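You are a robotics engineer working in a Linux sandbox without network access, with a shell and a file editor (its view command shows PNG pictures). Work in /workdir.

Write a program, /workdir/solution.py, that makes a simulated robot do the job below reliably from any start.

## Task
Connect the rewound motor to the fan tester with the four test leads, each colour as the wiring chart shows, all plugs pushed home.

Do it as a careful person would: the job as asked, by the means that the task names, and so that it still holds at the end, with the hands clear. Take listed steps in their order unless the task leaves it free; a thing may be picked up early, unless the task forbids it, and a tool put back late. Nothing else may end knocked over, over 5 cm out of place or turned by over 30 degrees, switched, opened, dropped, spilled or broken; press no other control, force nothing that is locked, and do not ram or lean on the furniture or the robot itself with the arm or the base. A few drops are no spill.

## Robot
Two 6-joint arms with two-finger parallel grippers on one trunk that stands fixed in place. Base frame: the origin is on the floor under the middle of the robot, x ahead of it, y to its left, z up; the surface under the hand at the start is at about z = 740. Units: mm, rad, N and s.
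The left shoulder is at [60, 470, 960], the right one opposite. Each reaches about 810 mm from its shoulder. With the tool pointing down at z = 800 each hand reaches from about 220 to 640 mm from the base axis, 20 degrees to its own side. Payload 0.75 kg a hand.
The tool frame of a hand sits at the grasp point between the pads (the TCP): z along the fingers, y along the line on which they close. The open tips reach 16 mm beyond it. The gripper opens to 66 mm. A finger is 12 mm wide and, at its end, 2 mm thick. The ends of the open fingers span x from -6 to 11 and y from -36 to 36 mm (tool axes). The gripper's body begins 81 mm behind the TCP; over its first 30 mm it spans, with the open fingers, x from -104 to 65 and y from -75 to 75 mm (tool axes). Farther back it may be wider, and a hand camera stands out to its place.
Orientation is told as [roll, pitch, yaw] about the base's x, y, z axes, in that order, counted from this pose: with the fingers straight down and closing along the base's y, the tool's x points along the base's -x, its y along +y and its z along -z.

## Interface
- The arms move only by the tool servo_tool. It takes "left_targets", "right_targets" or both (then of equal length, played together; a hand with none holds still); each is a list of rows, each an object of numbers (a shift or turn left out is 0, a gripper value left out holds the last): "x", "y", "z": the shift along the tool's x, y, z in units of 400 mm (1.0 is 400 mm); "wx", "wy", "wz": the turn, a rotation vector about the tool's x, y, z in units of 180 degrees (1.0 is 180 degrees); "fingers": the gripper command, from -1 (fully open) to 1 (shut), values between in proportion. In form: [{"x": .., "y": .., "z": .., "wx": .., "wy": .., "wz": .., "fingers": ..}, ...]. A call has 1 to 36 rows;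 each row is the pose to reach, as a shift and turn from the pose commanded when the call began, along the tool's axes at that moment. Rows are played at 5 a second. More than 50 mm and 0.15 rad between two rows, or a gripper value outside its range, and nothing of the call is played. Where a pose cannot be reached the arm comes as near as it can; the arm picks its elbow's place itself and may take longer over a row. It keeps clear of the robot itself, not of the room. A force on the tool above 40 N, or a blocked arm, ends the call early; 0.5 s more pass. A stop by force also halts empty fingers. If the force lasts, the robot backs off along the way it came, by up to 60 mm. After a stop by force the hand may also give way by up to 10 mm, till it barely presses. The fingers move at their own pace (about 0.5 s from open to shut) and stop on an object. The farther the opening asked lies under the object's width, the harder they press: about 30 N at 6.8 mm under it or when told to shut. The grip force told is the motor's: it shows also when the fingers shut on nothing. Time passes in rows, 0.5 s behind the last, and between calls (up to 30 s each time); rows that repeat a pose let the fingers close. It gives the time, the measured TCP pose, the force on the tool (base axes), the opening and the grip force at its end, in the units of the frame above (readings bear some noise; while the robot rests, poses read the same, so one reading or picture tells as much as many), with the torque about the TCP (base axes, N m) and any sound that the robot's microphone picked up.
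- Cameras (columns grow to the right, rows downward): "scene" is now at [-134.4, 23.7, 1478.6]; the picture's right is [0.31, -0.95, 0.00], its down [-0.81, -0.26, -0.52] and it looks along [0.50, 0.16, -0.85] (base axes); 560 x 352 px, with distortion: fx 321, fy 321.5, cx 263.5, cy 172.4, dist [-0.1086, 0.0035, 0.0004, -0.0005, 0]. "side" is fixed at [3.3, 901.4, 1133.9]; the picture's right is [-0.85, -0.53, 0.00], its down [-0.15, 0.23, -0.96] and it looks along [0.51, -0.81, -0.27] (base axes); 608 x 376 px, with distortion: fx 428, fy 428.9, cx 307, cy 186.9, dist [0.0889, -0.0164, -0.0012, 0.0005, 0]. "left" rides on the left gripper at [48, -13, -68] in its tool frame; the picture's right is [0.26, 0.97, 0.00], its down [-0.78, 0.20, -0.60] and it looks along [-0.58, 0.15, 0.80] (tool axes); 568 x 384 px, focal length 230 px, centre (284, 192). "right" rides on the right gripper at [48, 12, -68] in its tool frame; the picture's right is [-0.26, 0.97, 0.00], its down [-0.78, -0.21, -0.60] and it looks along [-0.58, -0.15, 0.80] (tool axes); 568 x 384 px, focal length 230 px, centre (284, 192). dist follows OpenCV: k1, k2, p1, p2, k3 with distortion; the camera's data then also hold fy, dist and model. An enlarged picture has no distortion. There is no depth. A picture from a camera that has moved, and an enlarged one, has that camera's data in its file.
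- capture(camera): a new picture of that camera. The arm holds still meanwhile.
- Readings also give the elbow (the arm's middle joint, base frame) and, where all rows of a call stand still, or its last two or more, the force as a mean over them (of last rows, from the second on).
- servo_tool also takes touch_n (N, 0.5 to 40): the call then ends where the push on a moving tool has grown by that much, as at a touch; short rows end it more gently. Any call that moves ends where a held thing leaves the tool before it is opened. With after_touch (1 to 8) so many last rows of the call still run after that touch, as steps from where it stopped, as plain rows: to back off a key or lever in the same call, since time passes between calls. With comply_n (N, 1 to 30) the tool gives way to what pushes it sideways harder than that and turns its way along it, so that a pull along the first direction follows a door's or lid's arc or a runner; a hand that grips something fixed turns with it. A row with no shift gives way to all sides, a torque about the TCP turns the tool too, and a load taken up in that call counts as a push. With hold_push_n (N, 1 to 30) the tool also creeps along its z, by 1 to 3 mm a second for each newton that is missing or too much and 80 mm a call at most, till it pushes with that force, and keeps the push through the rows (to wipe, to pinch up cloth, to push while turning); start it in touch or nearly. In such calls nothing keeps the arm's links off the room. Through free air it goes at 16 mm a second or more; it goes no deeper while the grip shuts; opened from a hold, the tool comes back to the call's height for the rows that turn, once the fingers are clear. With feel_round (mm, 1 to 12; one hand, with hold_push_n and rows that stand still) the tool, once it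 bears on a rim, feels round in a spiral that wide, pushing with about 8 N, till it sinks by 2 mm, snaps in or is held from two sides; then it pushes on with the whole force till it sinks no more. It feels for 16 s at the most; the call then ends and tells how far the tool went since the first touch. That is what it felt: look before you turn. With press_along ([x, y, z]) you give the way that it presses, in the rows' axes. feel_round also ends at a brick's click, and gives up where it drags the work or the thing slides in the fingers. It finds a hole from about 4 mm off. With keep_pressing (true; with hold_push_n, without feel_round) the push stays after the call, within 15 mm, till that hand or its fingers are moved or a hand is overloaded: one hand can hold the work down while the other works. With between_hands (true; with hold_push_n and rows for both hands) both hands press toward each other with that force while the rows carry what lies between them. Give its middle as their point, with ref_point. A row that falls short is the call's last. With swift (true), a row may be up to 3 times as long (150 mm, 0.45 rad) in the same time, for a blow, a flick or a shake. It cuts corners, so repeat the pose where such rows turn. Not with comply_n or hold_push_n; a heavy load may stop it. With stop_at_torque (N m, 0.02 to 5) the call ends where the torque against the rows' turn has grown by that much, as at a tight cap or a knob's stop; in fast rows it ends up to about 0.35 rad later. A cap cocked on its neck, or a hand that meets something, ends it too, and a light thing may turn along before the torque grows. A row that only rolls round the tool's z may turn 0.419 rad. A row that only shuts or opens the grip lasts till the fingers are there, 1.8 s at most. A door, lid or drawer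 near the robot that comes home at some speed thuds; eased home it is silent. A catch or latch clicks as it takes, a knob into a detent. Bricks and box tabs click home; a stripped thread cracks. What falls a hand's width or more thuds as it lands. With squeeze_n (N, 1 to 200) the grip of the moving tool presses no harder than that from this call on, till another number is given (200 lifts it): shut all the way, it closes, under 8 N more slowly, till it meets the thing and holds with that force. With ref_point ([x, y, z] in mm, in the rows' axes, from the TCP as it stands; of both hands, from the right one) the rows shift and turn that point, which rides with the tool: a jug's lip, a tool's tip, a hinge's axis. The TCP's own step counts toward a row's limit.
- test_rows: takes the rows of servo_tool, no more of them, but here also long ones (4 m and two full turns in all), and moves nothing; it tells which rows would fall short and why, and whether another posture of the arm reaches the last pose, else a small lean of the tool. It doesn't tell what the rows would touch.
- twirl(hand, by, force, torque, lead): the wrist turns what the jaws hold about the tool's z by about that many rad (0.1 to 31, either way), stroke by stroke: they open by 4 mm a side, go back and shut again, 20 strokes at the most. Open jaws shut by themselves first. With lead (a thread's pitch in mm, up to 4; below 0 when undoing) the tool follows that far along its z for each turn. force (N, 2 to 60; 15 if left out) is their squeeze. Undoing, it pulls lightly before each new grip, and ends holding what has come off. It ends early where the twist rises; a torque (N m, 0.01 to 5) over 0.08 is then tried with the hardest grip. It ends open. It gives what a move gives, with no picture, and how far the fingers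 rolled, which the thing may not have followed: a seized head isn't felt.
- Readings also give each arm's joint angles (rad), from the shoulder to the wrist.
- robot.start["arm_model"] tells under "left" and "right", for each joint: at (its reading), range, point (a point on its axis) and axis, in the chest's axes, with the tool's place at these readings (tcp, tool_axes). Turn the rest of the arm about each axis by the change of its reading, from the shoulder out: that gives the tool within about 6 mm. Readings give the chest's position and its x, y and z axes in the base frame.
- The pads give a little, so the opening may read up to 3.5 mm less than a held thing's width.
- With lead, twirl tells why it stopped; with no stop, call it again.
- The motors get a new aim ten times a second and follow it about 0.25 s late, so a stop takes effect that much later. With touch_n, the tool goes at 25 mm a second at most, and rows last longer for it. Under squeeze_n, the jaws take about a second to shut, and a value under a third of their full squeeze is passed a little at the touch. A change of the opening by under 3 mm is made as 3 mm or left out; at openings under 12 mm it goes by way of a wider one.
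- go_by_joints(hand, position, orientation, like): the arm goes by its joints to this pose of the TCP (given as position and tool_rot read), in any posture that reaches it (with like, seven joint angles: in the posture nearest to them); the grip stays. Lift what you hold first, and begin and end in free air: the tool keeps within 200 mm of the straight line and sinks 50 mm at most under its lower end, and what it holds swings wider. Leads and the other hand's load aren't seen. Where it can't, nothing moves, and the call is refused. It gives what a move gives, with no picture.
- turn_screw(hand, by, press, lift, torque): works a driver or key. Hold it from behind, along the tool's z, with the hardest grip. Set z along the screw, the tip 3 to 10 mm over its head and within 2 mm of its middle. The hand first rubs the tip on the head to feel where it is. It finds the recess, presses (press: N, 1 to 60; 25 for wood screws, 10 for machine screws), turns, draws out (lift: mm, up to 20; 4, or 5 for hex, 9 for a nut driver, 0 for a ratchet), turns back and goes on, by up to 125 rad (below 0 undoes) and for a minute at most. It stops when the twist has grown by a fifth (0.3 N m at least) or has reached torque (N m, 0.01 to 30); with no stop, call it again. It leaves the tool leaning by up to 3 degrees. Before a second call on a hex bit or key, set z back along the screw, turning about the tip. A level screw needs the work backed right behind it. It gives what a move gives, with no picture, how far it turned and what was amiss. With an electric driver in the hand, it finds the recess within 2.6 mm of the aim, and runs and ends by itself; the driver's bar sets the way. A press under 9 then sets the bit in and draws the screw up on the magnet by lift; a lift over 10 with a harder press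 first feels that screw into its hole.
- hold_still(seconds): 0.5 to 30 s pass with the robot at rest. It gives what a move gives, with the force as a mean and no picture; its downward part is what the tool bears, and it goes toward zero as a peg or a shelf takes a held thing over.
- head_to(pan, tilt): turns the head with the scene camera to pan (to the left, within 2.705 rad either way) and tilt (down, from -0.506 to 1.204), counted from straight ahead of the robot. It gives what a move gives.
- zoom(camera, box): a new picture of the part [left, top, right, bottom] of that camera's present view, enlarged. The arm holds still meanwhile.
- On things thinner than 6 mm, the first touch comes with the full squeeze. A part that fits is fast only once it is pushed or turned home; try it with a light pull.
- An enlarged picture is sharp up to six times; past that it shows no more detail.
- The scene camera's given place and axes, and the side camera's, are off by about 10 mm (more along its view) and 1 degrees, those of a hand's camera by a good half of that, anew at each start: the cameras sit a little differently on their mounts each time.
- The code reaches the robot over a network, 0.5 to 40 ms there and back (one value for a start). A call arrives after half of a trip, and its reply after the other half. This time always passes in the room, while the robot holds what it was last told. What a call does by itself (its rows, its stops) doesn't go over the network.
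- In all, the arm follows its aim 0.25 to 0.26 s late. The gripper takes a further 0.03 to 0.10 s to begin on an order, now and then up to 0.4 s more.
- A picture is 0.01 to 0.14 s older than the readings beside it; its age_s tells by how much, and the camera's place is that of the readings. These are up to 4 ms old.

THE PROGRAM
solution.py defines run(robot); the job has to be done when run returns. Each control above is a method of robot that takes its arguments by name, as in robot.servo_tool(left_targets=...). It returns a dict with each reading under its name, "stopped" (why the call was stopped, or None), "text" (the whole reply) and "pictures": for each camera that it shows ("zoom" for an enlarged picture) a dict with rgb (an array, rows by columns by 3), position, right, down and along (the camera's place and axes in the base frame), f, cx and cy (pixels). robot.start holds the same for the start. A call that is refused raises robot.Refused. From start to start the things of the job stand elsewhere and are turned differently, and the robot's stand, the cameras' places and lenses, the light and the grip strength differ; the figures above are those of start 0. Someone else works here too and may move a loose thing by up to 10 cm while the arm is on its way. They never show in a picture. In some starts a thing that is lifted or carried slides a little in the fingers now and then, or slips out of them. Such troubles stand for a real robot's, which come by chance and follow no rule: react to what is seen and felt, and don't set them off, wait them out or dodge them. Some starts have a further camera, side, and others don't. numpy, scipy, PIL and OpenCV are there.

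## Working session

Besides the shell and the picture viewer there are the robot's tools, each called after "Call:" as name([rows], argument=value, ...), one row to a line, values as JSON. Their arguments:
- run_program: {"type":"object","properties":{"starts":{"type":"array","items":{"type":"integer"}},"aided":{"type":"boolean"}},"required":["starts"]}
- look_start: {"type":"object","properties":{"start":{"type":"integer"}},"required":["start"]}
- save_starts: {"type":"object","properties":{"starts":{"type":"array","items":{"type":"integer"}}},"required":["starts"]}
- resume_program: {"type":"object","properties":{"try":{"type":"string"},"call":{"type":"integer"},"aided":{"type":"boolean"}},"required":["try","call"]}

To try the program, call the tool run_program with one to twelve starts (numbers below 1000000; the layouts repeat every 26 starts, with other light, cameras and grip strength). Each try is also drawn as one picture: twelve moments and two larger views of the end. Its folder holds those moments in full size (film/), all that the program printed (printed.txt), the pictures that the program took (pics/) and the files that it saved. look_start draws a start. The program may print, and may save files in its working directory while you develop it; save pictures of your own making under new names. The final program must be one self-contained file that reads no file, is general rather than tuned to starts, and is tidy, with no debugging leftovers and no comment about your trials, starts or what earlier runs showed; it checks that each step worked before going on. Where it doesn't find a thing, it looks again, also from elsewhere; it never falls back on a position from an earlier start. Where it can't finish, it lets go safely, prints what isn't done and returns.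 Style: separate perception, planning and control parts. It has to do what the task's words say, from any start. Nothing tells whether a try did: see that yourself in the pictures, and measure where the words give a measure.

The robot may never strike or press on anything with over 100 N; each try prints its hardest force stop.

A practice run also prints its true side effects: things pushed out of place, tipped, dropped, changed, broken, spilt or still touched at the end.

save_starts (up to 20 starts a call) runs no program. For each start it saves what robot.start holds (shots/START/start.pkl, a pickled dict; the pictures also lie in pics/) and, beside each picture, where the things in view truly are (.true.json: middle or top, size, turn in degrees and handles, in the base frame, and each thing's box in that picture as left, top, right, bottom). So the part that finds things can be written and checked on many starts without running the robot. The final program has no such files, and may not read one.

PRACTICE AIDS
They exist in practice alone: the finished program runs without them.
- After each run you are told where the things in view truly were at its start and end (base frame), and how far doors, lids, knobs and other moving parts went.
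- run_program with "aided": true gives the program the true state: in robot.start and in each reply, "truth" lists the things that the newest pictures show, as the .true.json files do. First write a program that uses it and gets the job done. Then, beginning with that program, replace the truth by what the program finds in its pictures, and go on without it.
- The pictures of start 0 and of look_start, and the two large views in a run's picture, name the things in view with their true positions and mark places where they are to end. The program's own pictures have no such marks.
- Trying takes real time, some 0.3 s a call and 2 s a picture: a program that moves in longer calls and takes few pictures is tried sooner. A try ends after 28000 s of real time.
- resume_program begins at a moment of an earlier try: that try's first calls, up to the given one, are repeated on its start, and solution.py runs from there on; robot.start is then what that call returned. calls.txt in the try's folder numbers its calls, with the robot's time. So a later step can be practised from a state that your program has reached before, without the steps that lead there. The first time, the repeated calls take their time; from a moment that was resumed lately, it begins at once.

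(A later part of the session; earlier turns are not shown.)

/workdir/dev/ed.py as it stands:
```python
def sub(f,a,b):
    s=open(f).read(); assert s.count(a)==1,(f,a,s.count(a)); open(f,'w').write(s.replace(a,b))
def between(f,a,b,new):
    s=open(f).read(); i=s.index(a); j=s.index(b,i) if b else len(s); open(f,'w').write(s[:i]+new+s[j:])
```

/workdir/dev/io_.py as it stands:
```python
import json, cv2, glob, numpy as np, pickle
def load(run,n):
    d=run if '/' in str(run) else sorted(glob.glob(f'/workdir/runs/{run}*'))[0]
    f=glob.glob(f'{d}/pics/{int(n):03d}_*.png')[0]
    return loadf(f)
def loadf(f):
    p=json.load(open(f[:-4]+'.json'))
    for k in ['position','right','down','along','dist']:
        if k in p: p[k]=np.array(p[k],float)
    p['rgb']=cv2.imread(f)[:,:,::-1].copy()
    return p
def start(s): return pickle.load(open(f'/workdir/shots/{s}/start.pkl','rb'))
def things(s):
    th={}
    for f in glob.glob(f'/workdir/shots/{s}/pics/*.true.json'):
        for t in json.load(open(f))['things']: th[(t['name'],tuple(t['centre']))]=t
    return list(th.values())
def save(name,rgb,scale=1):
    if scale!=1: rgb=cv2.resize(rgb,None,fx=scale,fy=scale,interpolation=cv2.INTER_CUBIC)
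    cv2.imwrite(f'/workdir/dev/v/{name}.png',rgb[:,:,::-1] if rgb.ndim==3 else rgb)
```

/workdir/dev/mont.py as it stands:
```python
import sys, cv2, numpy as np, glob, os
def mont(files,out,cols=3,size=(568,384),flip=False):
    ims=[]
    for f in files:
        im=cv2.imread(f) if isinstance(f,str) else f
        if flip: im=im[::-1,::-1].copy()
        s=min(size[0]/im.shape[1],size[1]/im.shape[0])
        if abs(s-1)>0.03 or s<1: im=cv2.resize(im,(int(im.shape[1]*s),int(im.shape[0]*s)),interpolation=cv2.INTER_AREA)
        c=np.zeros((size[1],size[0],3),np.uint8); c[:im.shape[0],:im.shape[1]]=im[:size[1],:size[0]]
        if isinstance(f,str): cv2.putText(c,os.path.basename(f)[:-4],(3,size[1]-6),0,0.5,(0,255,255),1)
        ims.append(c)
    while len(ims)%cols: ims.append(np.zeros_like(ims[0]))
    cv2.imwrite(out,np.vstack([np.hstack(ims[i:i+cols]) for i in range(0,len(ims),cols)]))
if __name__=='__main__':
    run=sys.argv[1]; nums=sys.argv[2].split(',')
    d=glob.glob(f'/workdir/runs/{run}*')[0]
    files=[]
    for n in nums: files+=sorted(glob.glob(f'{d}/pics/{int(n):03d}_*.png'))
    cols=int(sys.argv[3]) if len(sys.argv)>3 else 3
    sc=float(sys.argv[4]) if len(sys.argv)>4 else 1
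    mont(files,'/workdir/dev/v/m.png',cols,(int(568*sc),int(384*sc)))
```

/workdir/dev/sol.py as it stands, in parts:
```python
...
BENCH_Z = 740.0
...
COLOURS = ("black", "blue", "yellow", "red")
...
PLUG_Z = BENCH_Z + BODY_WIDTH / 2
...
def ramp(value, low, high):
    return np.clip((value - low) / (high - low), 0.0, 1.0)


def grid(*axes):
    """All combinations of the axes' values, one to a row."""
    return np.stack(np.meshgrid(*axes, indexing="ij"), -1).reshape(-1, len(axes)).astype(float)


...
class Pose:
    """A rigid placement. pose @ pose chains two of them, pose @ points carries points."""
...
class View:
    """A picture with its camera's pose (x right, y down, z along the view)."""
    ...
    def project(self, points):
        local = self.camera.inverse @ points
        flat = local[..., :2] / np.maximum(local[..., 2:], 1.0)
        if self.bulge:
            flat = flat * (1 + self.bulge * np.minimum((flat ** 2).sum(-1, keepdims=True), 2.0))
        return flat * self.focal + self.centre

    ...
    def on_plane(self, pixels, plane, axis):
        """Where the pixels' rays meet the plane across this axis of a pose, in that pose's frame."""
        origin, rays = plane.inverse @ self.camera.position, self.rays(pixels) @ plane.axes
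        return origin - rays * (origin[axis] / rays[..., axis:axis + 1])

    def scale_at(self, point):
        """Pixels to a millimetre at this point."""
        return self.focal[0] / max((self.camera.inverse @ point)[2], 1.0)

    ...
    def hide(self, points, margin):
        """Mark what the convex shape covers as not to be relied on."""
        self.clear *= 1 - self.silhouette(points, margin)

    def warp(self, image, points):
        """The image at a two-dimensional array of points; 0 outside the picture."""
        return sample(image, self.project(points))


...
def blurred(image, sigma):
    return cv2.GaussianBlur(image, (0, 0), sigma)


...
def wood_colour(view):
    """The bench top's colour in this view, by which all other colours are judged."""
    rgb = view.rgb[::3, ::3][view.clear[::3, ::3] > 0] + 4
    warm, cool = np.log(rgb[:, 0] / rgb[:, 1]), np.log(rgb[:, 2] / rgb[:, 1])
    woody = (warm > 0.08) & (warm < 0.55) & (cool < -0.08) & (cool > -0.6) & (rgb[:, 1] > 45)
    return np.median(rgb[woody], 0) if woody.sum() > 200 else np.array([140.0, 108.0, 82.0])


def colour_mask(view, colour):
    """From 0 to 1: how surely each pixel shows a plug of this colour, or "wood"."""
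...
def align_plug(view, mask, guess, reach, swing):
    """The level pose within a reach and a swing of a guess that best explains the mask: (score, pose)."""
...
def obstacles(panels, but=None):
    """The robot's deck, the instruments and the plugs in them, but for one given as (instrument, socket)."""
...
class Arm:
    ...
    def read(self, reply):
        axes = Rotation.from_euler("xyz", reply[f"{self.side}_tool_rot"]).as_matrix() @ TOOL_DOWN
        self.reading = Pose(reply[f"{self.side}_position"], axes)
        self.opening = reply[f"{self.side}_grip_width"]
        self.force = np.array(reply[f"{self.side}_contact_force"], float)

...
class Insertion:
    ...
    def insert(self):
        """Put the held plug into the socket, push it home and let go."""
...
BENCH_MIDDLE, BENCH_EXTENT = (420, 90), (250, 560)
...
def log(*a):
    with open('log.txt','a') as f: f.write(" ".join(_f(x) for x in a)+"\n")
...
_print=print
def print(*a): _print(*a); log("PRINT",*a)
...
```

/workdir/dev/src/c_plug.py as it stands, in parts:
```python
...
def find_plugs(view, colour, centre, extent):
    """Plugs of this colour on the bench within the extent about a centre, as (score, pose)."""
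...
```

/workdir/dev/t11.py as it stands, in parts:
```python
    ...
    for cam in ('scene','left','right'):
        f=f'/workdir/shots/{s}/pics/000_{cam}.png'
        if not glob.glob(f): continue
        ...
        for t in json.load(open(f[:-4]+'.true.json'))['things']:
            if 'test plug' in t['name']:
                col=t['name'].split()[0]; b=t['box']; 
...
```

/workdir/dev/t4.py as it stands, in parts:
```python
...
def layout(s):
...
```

View /workdir/dev/v/m.png

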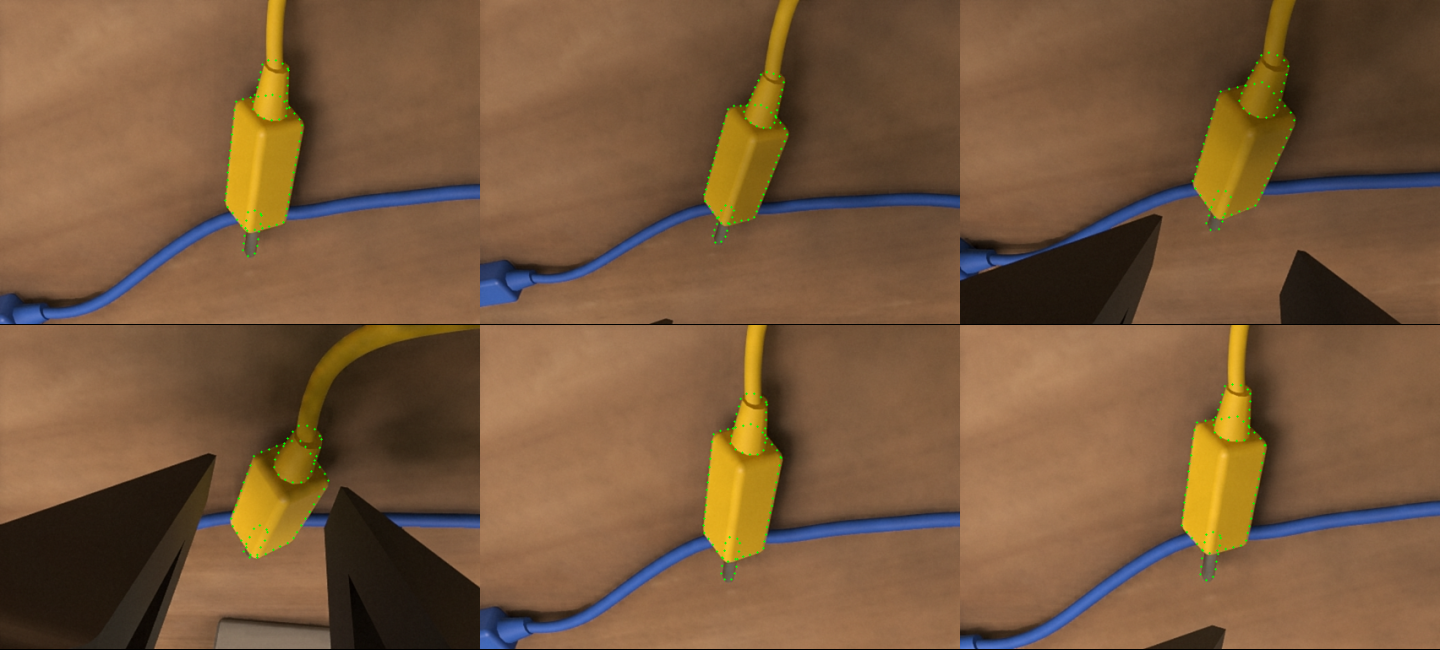

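```bash
cd /workdir/dev; cat > t13.py <<'EOF'
exec(open('sol.py').read())
from io_ import *
from mont import mont
np.set_printoptions(precision=2)
R={c:[] for c in COLOURS}
for s in range(20):
    for cam in ('scene','left','right'):
        f=f'/workdir/shots/{s}/pics/000_{cam}.png'
        if not glob.glob(f): continue
        v=View(loadf(f)); M={c:colour_mask(v,c) for c in COLOURS}
        for t in json.load(open(f[:-4]+'.true.json'))['things']:
            if 'test plug' in t['name']:
                col=t['name'].split()[0]; ce=np.array(t['centre'],float); p=v.project(ce)
                if min(p)<25 or (v.size-p).min()<25: continue
                sc,po=align_plug(v,M[col],Pose(ce),24,180); p=v.project(po.position).astype(int)
                if min(p)<20 or (v.size-p).min()<20: continue
                top=v.warp(v.rgb,po@grid((-8,-4,0,4,8),(0,),(6,))).mean(0); l=np.log(top+4)-np.log(wood_colour(v))
                crop=v.rgb[p[1]-20:p[1]+20,p[0]-20:p[0]+20,::-1].astype(np.uint8); m=(M[col][p[1]-20:p[1]+20,p[0]-20:p[0]+20,None]*np.ones(3)*255).astype(np.uint8)
                R[col].append((sc,s,cam,np.array([l[0]-l[1],l[2]-l[1],l[1]]),np.hstack([crop,m])))
ims=[]
for c in COLOURS:
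    r=sorted(R[c],key=lambda x:x[0]); _print(c,len(r),np.percentile([x[0] for x in r],(5,25,50,75)))
    good=np.array([x[3] for x in r if x[0]>0.6]); _print('   top colours',np.percentile(good,(2,10,50,90,98),axis=0).T.tolist().__repr__()[:0],*[np.percentile(good[:,k],(2,10,50,90,98)) for k in range(3)])
    for x in r[:12]:
        im=cv2.resize(x[4],None,fx=3,fy=3,interpolation=cv2.INTER_NEAREST); cv2.putText(im,f'{x[1]}{x[2][0]} {x[0]:.2f}',(122,14),0,.45,(0,255,255),1); ims.append(im)
mont(ims,'v/m.png',6,(240,120))
EOF
python3 t13.py
```

```text
black 87 [0.46 0.67 0.84 0.93]
   top colours  [-0.23 -0.22 -0.19 -0.12 -0.1 ] [0.15 0.17 0.25 0.27 0.28] [-0.74 -0.69 -0.55 -0.31 -0.22]
blue 97 [0.13 0.72 0.87 0.98]
   top colours  [-0.67 -0.64 -0.56 -0.47 -0.29] [0.53 0.72 0.79 0.83 0.85] [-0.21 -0.19 -0.1  -0.02  0.07]
yellow 79 [0.17 0.79 0.98 1.05]
   top colours  [-0.18 -0.14 -0.06 -0.04 -0.04] [-0.96 -0.85 -0.7  -0.49 -0.42] [0.42 0.49 0.58 0.65 0.7 ]
red 91 [0.44 0.94 1.02 1.12]
   top colours  [0.4  0.58 0.72 0.8  0.81] [0.08 0.12 0.16 0.2  0.22] [-0.56 -0.52 -0.42 -0.29 -0.18]
```

View /workdir/dev/v/m.png

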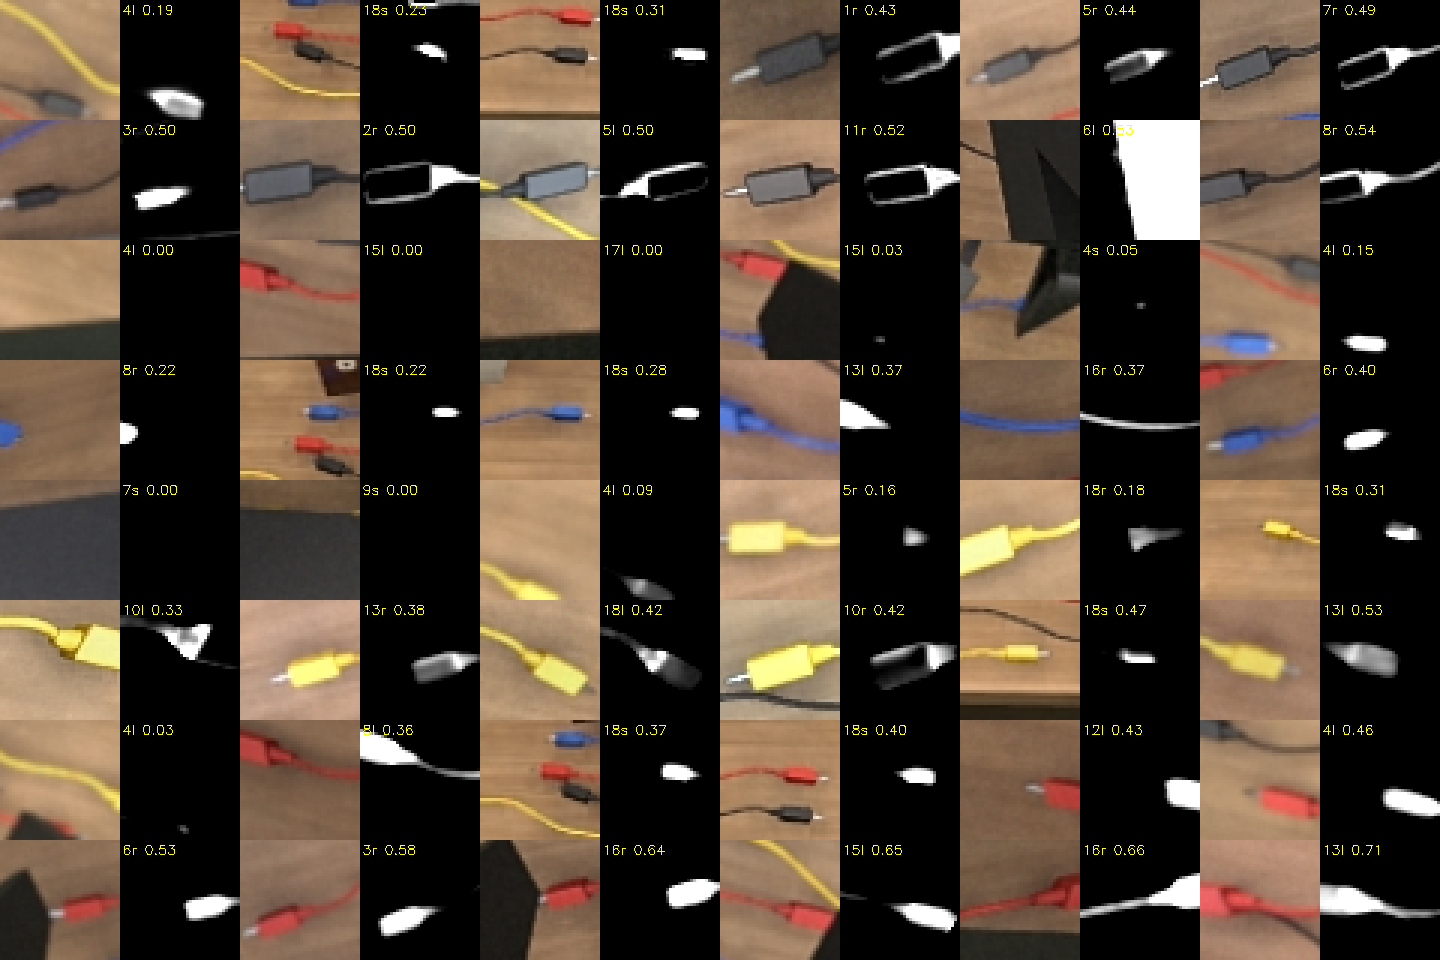

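```bash
cd /workdir/dev; cp sol.py sol_old.py; cat > /tmp/e3.py <<'EOF'
import sys; sys.path.insert(0,'/workdir/dev')
from ed import *
between('src/c_plug.py','def wood_colour','def plug_match','''def against_wood(view):
    """The logarithms of each pixel's red, green and blue over those of the bench top about it."""
    logs = np.log(blurred(view.rgb, 0.8) + 4)
    coarse = logs[::4, ::4]
    warm, cool = coarse[..., 0] - coarse[..., 1], coarse[..., 2] - coarse[..., 1]
    woody = (warm > 0.08) & (warm < 0.55) & (cool < -0.08) & (cool > -0.6) & (coarse[..., 1] > np.log(45))
    woody &= view.clear[::4, ::4] > 0
    usual = np.median(coarse[woody], 0) if woody.sum() > 100 else np.log((140, 108, 82))
    weight = np.float32(woody & (np.ptp(coarse - usual, axis=2) < 0.25))
    near = blurred(np.float32(coarse - usual) * weight[..., None], 10) / (blurred(weight, 10)[..., None] + 0.05)
    return logs - usual - cv2.resize(near, view.size.tolist())


def colour_mask(view, colour):
    """From 0 to 1: how surely each pixel shows a plug of this colour, even in a highlight, or "wood"."""
    logs = against_wood(view)
    red, blue, light = logs[..., 0] - logs[..., 1], logs[..., 2] - logs[..., 1], logs[..., 1]
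    factors = {
        "red": [(red, 0.3, 0.6), (logs[..., 0], -0.9, -0.6)],
        "yellow": [(blue + red, -0.2, -0.4), (blue, 0.0, -0.12), (red, 0.45, 0.25), (light, -0.9, -0.6)],
        "blue": [(blue, 0.35, 0.6), (red, -0.25, -0.42)],
        "black": [(blue - red, 0.05, 0.2), (light + 2 * red, -0.3, -0.65), (blue - red, 1.1, 0.8)],
        "wood": [(np.hypot(red, blue), 0.3, 0.2), (light, -1.1, -0.8)],
    }[colour]
    return (np.prod([ramp(*factor) for factor in factors], 0) * view.clear).astype(np.float32)


''')
EOF
python3 /tmp/e3.py; ./build.sh; cat > t13.py <<'EOF'
exec(open('sol.py').read())
from io_ import *
from mont import mont
np.set_printoptions(precision=2)
R={c:[] for c in COLOURS}
for s in range(20):
    for cam in ('scene','left','right'):
        f=f'/workdir/shots/{s}/pics/000_{cam}.png'
        if not glob.glob(f): continue
        v=View(loadf(f)); M={c:colour_mask(v,c) for c in COLOURS}; LG=np.float32(against_wood(v))
        for t in json.load(open(f[:-4]+'.true.json'))['things']:
            if 'test plug' in t['name']:
                col=t['name'].split()[0]; ce=np.array(t['centre'],float); p=v.project(ce)
                if min(p)<25 or (v.size-p).min()<25: continue
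                sc,po=align_plug(v,M[col],Pose(ce),54,180); p=v.project(po.position).astype(int)
                if min(p)<20 or (v.size-p).min()<20: continue
                l=v.warp(LG,po@grid((-8,-4,0,4,8),(0,),(3,))).mean(0)
                crop=v.rgb[p[1]-20:p[1]+20,p[0]-20:p[0]+20,::-1].astype(np.uint8); m=(M[col][p[1]-20:p[1]+20,p[0]-20:p[0]+20,None]*np.ones(3)*255).astype(np.uint8)
                R[col].append((sc,s,cam,np.array([l[0]-l[1],l[2]-l[1],l[1]]),np.hstack([crop,m])))
ims=[]
for c in COLOURS:
    r=sorted(R[c],key=lambda x:x[0]); _print(c,len(r),np.percentile([x[0] for x in r],(5,25,50,75)))
    good=np.array([x[3] for x in r if x[0]>0.6]); _print('   top colours',*[np.percentile(good[:,k],(2,10,50,90,98)) for k in range(3)])
    for x in r[:12]:
        im=cv2.resize(x[4],None,fx=3,fy=3,interpolation=cv2.INTER_NEAREST); cv2.putText(im,f'{x[1]}{x[2][0]} {x[0]:.2f}',(122,14),0,.45,(0,255,255),1); cv2.putText(im,'%.2f %.2f %.2f'%tuple(x[3]),(2,114),0,.45,(0,255,0),1); ims.append(im)
mont(ims,'v/m.png',6,(240,120))
EOF
python3 t13.py
```

```text
black 87 [0.79 0.92 1.01 1.09]
   top colours [-0.28 -0.22 -0.19 -0.16 -0.15] [0.13 0.2  0.24 0.26 0.27] [-1.01 -0.62 -0.52 -0.26 -0.17]
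blue 96 [0.39 0.88 0.97 1.05]
   top colours [-0.69 -0.65 -0.58 -0.52 -0.49] [0.72 0.75 0.79 0.83 0.85] [-0.18 -0.11 -0.04  0.01  0.05]
yellow 79 [0.93 1.1  1.17 1.29]
   top colours [-0.2  -0.17 -0.06 -0.04 -0.04] [-0.93 -0.79 -0.66 -0.42 -0.22] [0.37 0.44 0.56 0.62 0.66]
red 89 [0.94 1.   1.06 1.15]
   top colours [0.58 0.64 0.71 0.78 0.81] [0.13 0.14 0.17 0.19 0.2 ] [-0.52 -0.47 -0.4  -0.31 -0.22]
```

View /workdir/dev/v/m.png

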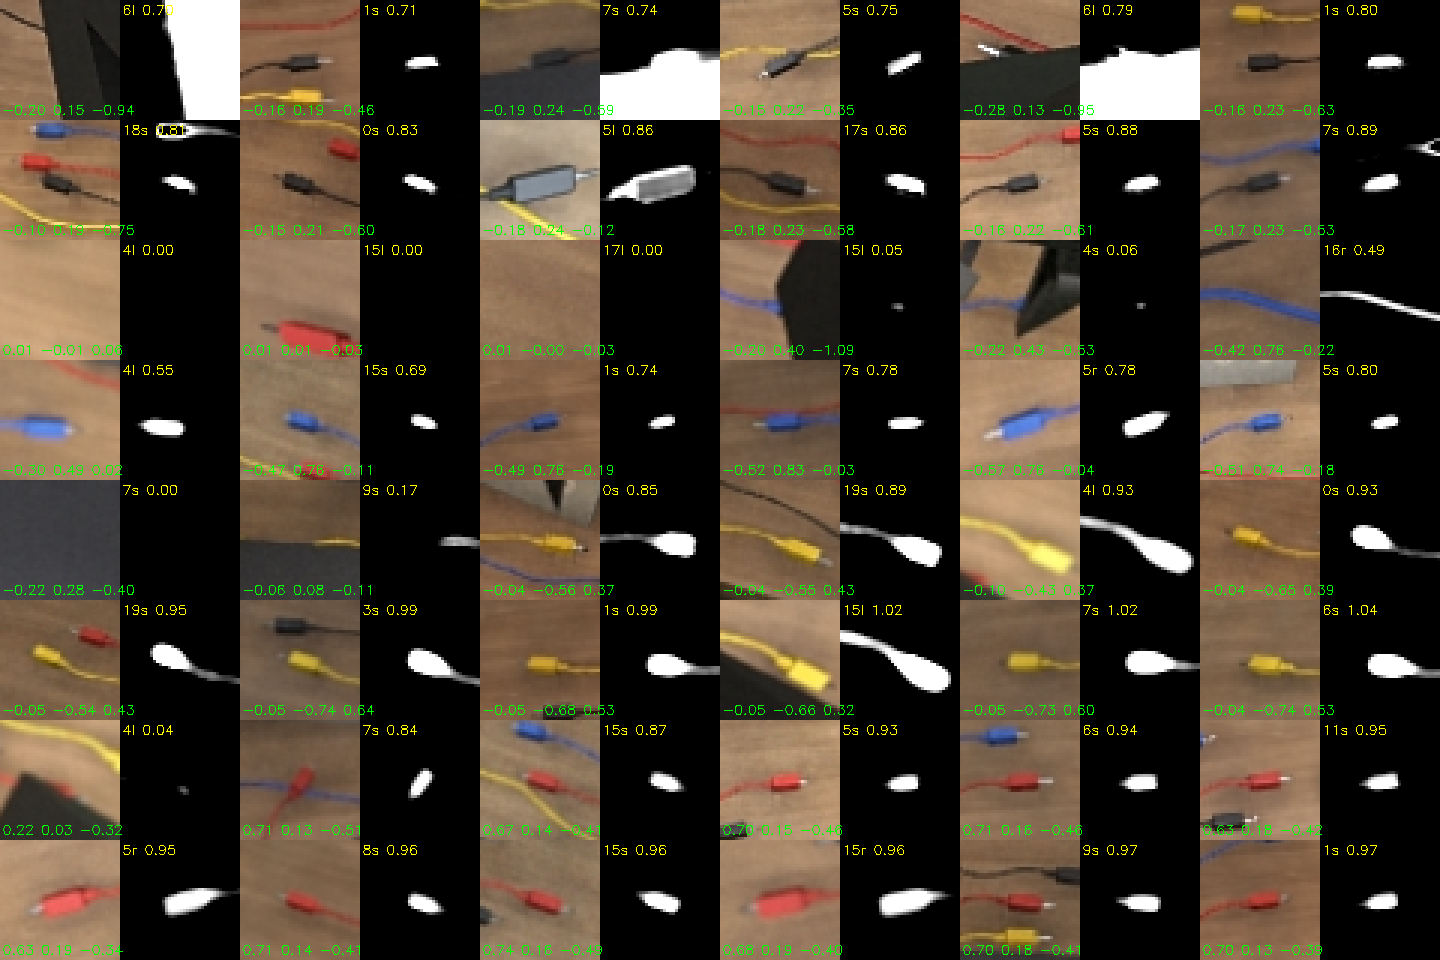

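```bash
cd /workdir/dev; python3 - <<'EOF'
from ed import *
sub('src/c_plug.py','''        "yellow": [(blue + red, -0.2, -0.4), (blue, 0.0, -0.12), (red, 0.45, 0.25), (light, -0.9, -0.6)],''',
'''        "yellow": [(blue + red - 0.5 * light.clip(0), -0.35, -0.6), (blue, 0.0, -0.12), (red, 0.45, 0.25),
                   (light, -0.9, -0.6)],''')
EOF
./build.sh; cat > t14.py <<'EOF'
import sol, sol_old, sys, re
from sol import *
from sol import _print
from io_ import *
from t4 import layout
np.set_printoptions(precision=0)
for s in range(6):
    d=f'/workdir/runs/033_start{s}/'; P,L=layout(s); B=obstacles(P.values())
    fs=[]
    for f in sorted(glob.glob(d+'pics/*_zoom.png')):
        p=json.load(open(f[:-4]+'.json'))
        if p['position'][2]>1350:
            v=View(loadf(f)); c=v.on_plane(v.size/2,Pose((0,0,PLUG_Z)),2); sc=v.scale_at(c+(0,0,PLUG_Z))
            if c[0]<470 and sc<1.0: fs.append(f)
    for f in fs[:2]+fs[-2:]:
        o=[]
        for m in (sol_old,sol):
            v=m.View(loadf(f))
            for box in B[1:]: v.hide(np.maximum(box.corners,(-np.inf,-np.inf,BENCH_Z+22)),0)
            o.append(' '.join(c[:3]+''.join(f'({sc:.2f} {p.position[0]:.0f} {p.position[1]:.0f})' for sc,p in m.find_plugs(v,c,BENCH_MIDDLE,BENCH_EXTENT) if sc>.75) for c in COLOURS))
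        _print(s,f[-12:-9],'old',o[0]); _print('      new',o[1])
EOF
python3 t14.py
```

```text
0 021 old bla(1.28 375 426)(0.75 254 446) blu(1.28 493 425) yel(1.30 456 519) red(1.29 428 398)
      new bla(1.28 375 426) blu(1.29 493 425) yel(1.30 456 517)(0.83 510 224)(0.81 484 265)(0.81 446 468)(0.77 530 182)(0.76 448 320)(0.75 524 133) red(1.29 428 398)
0 022 old bla(0.90 336 -98)(0.87 624 -430)(0.86 595 -335)(0.76 536 -440)(0.76 575 -373)(0.75 266 -143) blu(1.27 498 -104) yel(1.29 530 -16) red(1.29 375 -151)
      new bla(1.28 334 -100)(0.99 630 -417)(0.93 570 -428)(0.91 605 -372)(0.80 395 -303)(0.80 396 -248)(0.75 264 -144) blu(1.29 498 -104) yel(1.30 530 -17)(0.85 524 186)(0.78 507 68)(0.77 526 146) red(1.29 375 -151)
0 410 old bla(1.28 375 426)(0.80 252 383)(0.80 255 445) blu yel red(1.29 430 402)
      new bla(1.27 375 426) blu yel(0.83 488 256)(0.80 432 288)(0.78 446 130) red(1.29 430 402)
0 411 old bla(1.01 334 -100)(0.86 596 -335)(0.85 632 -419)(0.80 598 -445)(0.75 572 -379)(0.75 263 -145) blu yel(1.28 470 14) red
      new bla(1.29 334 -100)(1.00 630 -417)(0.93 570 -428)(0.91 605 -372)(0.81 395 -303)(0.81 396 -248)(0.77 258 -144) blu yel(1.30 470 14)(0.78 452 150)(0.77 431 56) red
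1 022 old bla(1.27 318 350) blu(1.28 393 188) yel(1.30 376 373)(0.75 329 88) red(1.29 374 252)
      new bla(1.27 318 350) blu(1.29 393 188) yel(1.30 376 373) red(1.29 374 252)
1 023 old bla(1.19 316 -152) blu(1.27 461 -314) yel(1.30 276 -144)(0.80 330 85)(0.77 322 15) red(1.29 372 -276)
      new bla(1.26 316 -151)(0.82 510 -440)(0.78 320 -352) blu(1.28 461 -314) yel(1.30 275 -144)(0.80 330 86)(0.76 322 15) red(1.29 372 -276)
1 439 old bla blu yel(1.30 365 328) red
      new bla blu yel(1.30 365 330) red
1 440 old bla blu yel(0.79 294 16)(0.76 285 56) red
      new bla(0.84 334 -349)(0.83 510 -440) blu yel(0.78 286 54)(0.78 296 12) red
2 020 old bla(1.27 376 436) blu(1.27 434 332) yel(1.30 256 373) red(1.29 319 349)
      new bla(1.27 376 438) blu(1.28 434 332) yel(1.30 255 371) red(1.29 319 349)
2 021 old bla(1.18 323 -76)(0.88 506 -398) blu(1.23 478 -180) yel(1.30 296 -165) red(1.29 357 -180)
      new bla(1.27 323 -77)(0.94 542 -475)(0.88 488 -440)(0.85 510 -395)(0.79 322 -307)(0.77 318 -360) blu(1.24 478 -180) yel(1.30 296 -164) red(1.29 357 -180)
2 425 old bla blu yel red
      new bla blu yel red
2 426 old bla(0.82 546 -476)(0.78 514 -395) blu yel(1.30 297 -165) red
      new bla(0.94 542 -475)(0.88 488 -440)(0.86 508 -395)(0.80 322 -307)(0.76 318 -359) blu yel(1.30 296 -166) red
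3 021 old bla(1.27 430 412)(0.99 256 562)(0.81 248 458)(0.77 478 116)(0.76 246 288) blu(1.22 506 350) yel(1.30 391 383) red(1.30 358 278)
      new bla(1.27 430 414)(0.83 476 148)(0.83 248 458)(0.77 246 288) blu(1.23 506 350) yel(1.30 390 382) red(1.30 358 278)
3 022 old bla(1.23 508 -90) blu(1.24 456 -158) yel(1.30 345 -148) red(1.29 414 -250)
      new bla(1.25 508 -92)(0.90 539 -471)(0.89 594 -482)(0.85 568 -426)(0.84 387 -332)(0.82 476 147) blu(1.26 456 -158) yel(1.30 345 -149) red(1.29 414 -250)
3 636 old bla(0.91 532 -100)(0.75 250 268) blu yel red
      new bla(0.93 533 -102) blu yel(0.76 524 -78) red
3 637 old bla(0.90 534 -102)(0.82 568 -432) blu yel(0.81 527 -80) red
      new bla(0.93 564 -432)(0.92 534 -103)(0.88 543 -476)(0.84 390 -336) blu yel(0.81 526 -79) red
4 021 old bla(1.23 374 353)(1.01 630 243)(0.92 622 308) blu(1.21 440 334) yel(1.27 356 470) red(1.29 392 424)
      new bla(1.26 374 353)(1.02 628 242)(0.93 622 307) blu(1.25 440 334) yel(1.30 356 470) red(1.28 392 424)
4 022 old bla(1.21 389 -153)(0.90 500 -428)(0.88 594 -410)(0.83 561 -436)(0.81 554 -329)(0.80 536 -372) blu(1.19 548 -160) yel red(1.28 419 -102)
      new bla(1.24 388 -154)(0.96 595 -408)(0.93 535 -418)(0.89 540 -374)(0.87 552 -330)(0.80 370 -244)(0.76 242 -144) blu(1.22 548 -160) yel(1.30 298 -52) red(1.28 419 -102)
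4 747 old bla(1.08 640 220)(1.02 598 308) blu yel red
      new bla(1.14 638 220)(0.95 598 308) blu yel(1.30 296 -56)(0.84 628 231) red
4 748 old bla(1.13 646 224)(0.87 584 -424)(0.81 547 -330)(0.77 533 -418)(0.76 240 -150) blu yel red
      new bla(0.96 590 -408)(0.90 526 -388)(0.89 556 -434)(0.84 558 -362)(0.80 370 -242) blu yel(1.30 296 -56) red
5 021 old bla(0.77 201 475) blu(1.23 401 303) yel(1.11 321 368) red(1.26 391 202)
      new bla(1.26 309 240) blu(1.25 401 304) yel(1.30 324 368) red(1.26 392 202)
5 022 old bla(1.26 343 -260) blu(1.21 456 -202) yel red(1.29 394 -330)
      new bla(1.26 344 -260)(0.79 336 -402) blu(1.24 456 -202) yel(1.29 292 -152) red(1.29 394 -330)
5 782 old bla(0.78 201 478) blu yel red
      new bla(0.76 355 68)(0.76 394 100) blu yel red
5 783 old bla blu yel red
      new bla(0.79 336 -402) blu yel(1.29 291 -162) red
```

```bash
cd /workdir/dev; grep -h "^width" ../runs/033_start*/log.txt | awk '{print $2}' | sort -n | uniq -c | tr '\n' ';'; echo; python3 - <<'EOF'
from io_ import *
P=np.array([t['centre'] for s in range(20) for t in things(s) if 'test plug' in t['name']]); print(P.min(0),P.max(0))
import collections
for n in sorted({t['name'] for s in range(20) for t in things(s)}):
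    Q=np.array([t['centre'] for s in range(20) for t in things(s) if t['name']==n]); print(n,len(Q),Q.min(0),Q.max(0))
print([ (k,v) for k,v in start(3).items() if 'grip' in k])
EOF
grep -h "^astride" ../runs/033_start*/log.txt | awk '{printf "%.0f,%.0f,%.0f ",$2,$3,$4}'
```

```text
      5 0.00;     18 11.80;     14 11.90;     15 12.00;      1 12.20;      1 12.40;
[ 208. -330.  746.] [555. 510. 751.]
black test lead 20 [261. -45. 743.] [505. 186. 745.]
black test plug 40 [ 226. -297.  746.] [543. 446. 748.]
blue test lead 20 [341. -77. 743.] [517. 148. 744.]
blue test plug 40 [ 316. -330.  746.] [555. 409. 746.]
cabin fan rotor 13 [ 287. -474.  754.] [ 387. -324.  754.]
fan tester 20 [ 503. -136.  815.] [626.  34. 815.]
red test lead 20 [292. -53. 742.] [462. 203. 744.]
red test plug 40 [ 269. -324.  746.] [474. 476. 751.]
rewound motor 17 [507. 110. 805.] [618. 296. 805.]
wiring chart 2 [713.   5. 928.] [776. 136. 928.]
yellow test lead 20 [223.  33. 743.] [472. 241. 743.]
yellow test plug 40 [ 208. -239.  746.] [505. 510. 746.]
[('left_grip_width', 65.9), ('left_grip_force', 0.0), ('right_grip_width', 65.9), ('right_grip_force', 0.1)]
2,2,1 -3,-2,2 2,-1,-1 1,2,1 1,-1,2 -1,-2,8 -3,-2,1 -2,-1,1 -1,0,0 2,-1,1 2,0,1 -1,2,0 -1,-0,2 0,-1,1 -1,-0,1 1,-1,0 1,2,3 -0,-1,0 -0,2,2 -1,-0,7 -3,1,1 -0,0,2 -1,-2,5 -2,-1,0 0,3,1 -2,-0,1 -1,1,2 -6,1,5 1,1,2 1,1,2 1,2,-1 3,4,2 -2,-0,-0 -0,0,2 -1,2,-2 1,-2,2 -2,1,3 -2,1,3 1,1,2 3,0,0 0,-3,2 -0,-1,2 1,-0,1 -6,-3,6 1,-2,2 -0,3,2 3,0,0 1,2,4 -2,0,8 -3,5,3 -2,1,8 4,5,2 -6,2,2 -2,5,1 -0,3,7 -3,4,4 -1,-2,2 5,2,3 0,2,3 -2,-1,2 -2,-1,2 -1,-1,6 1,-5,2 0,-4,1 0,0,4 -6,-5,6 2,0,4 4,0,1 -2,-1,2 3,1,4 -1,0,4 -1,-1,1 
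```

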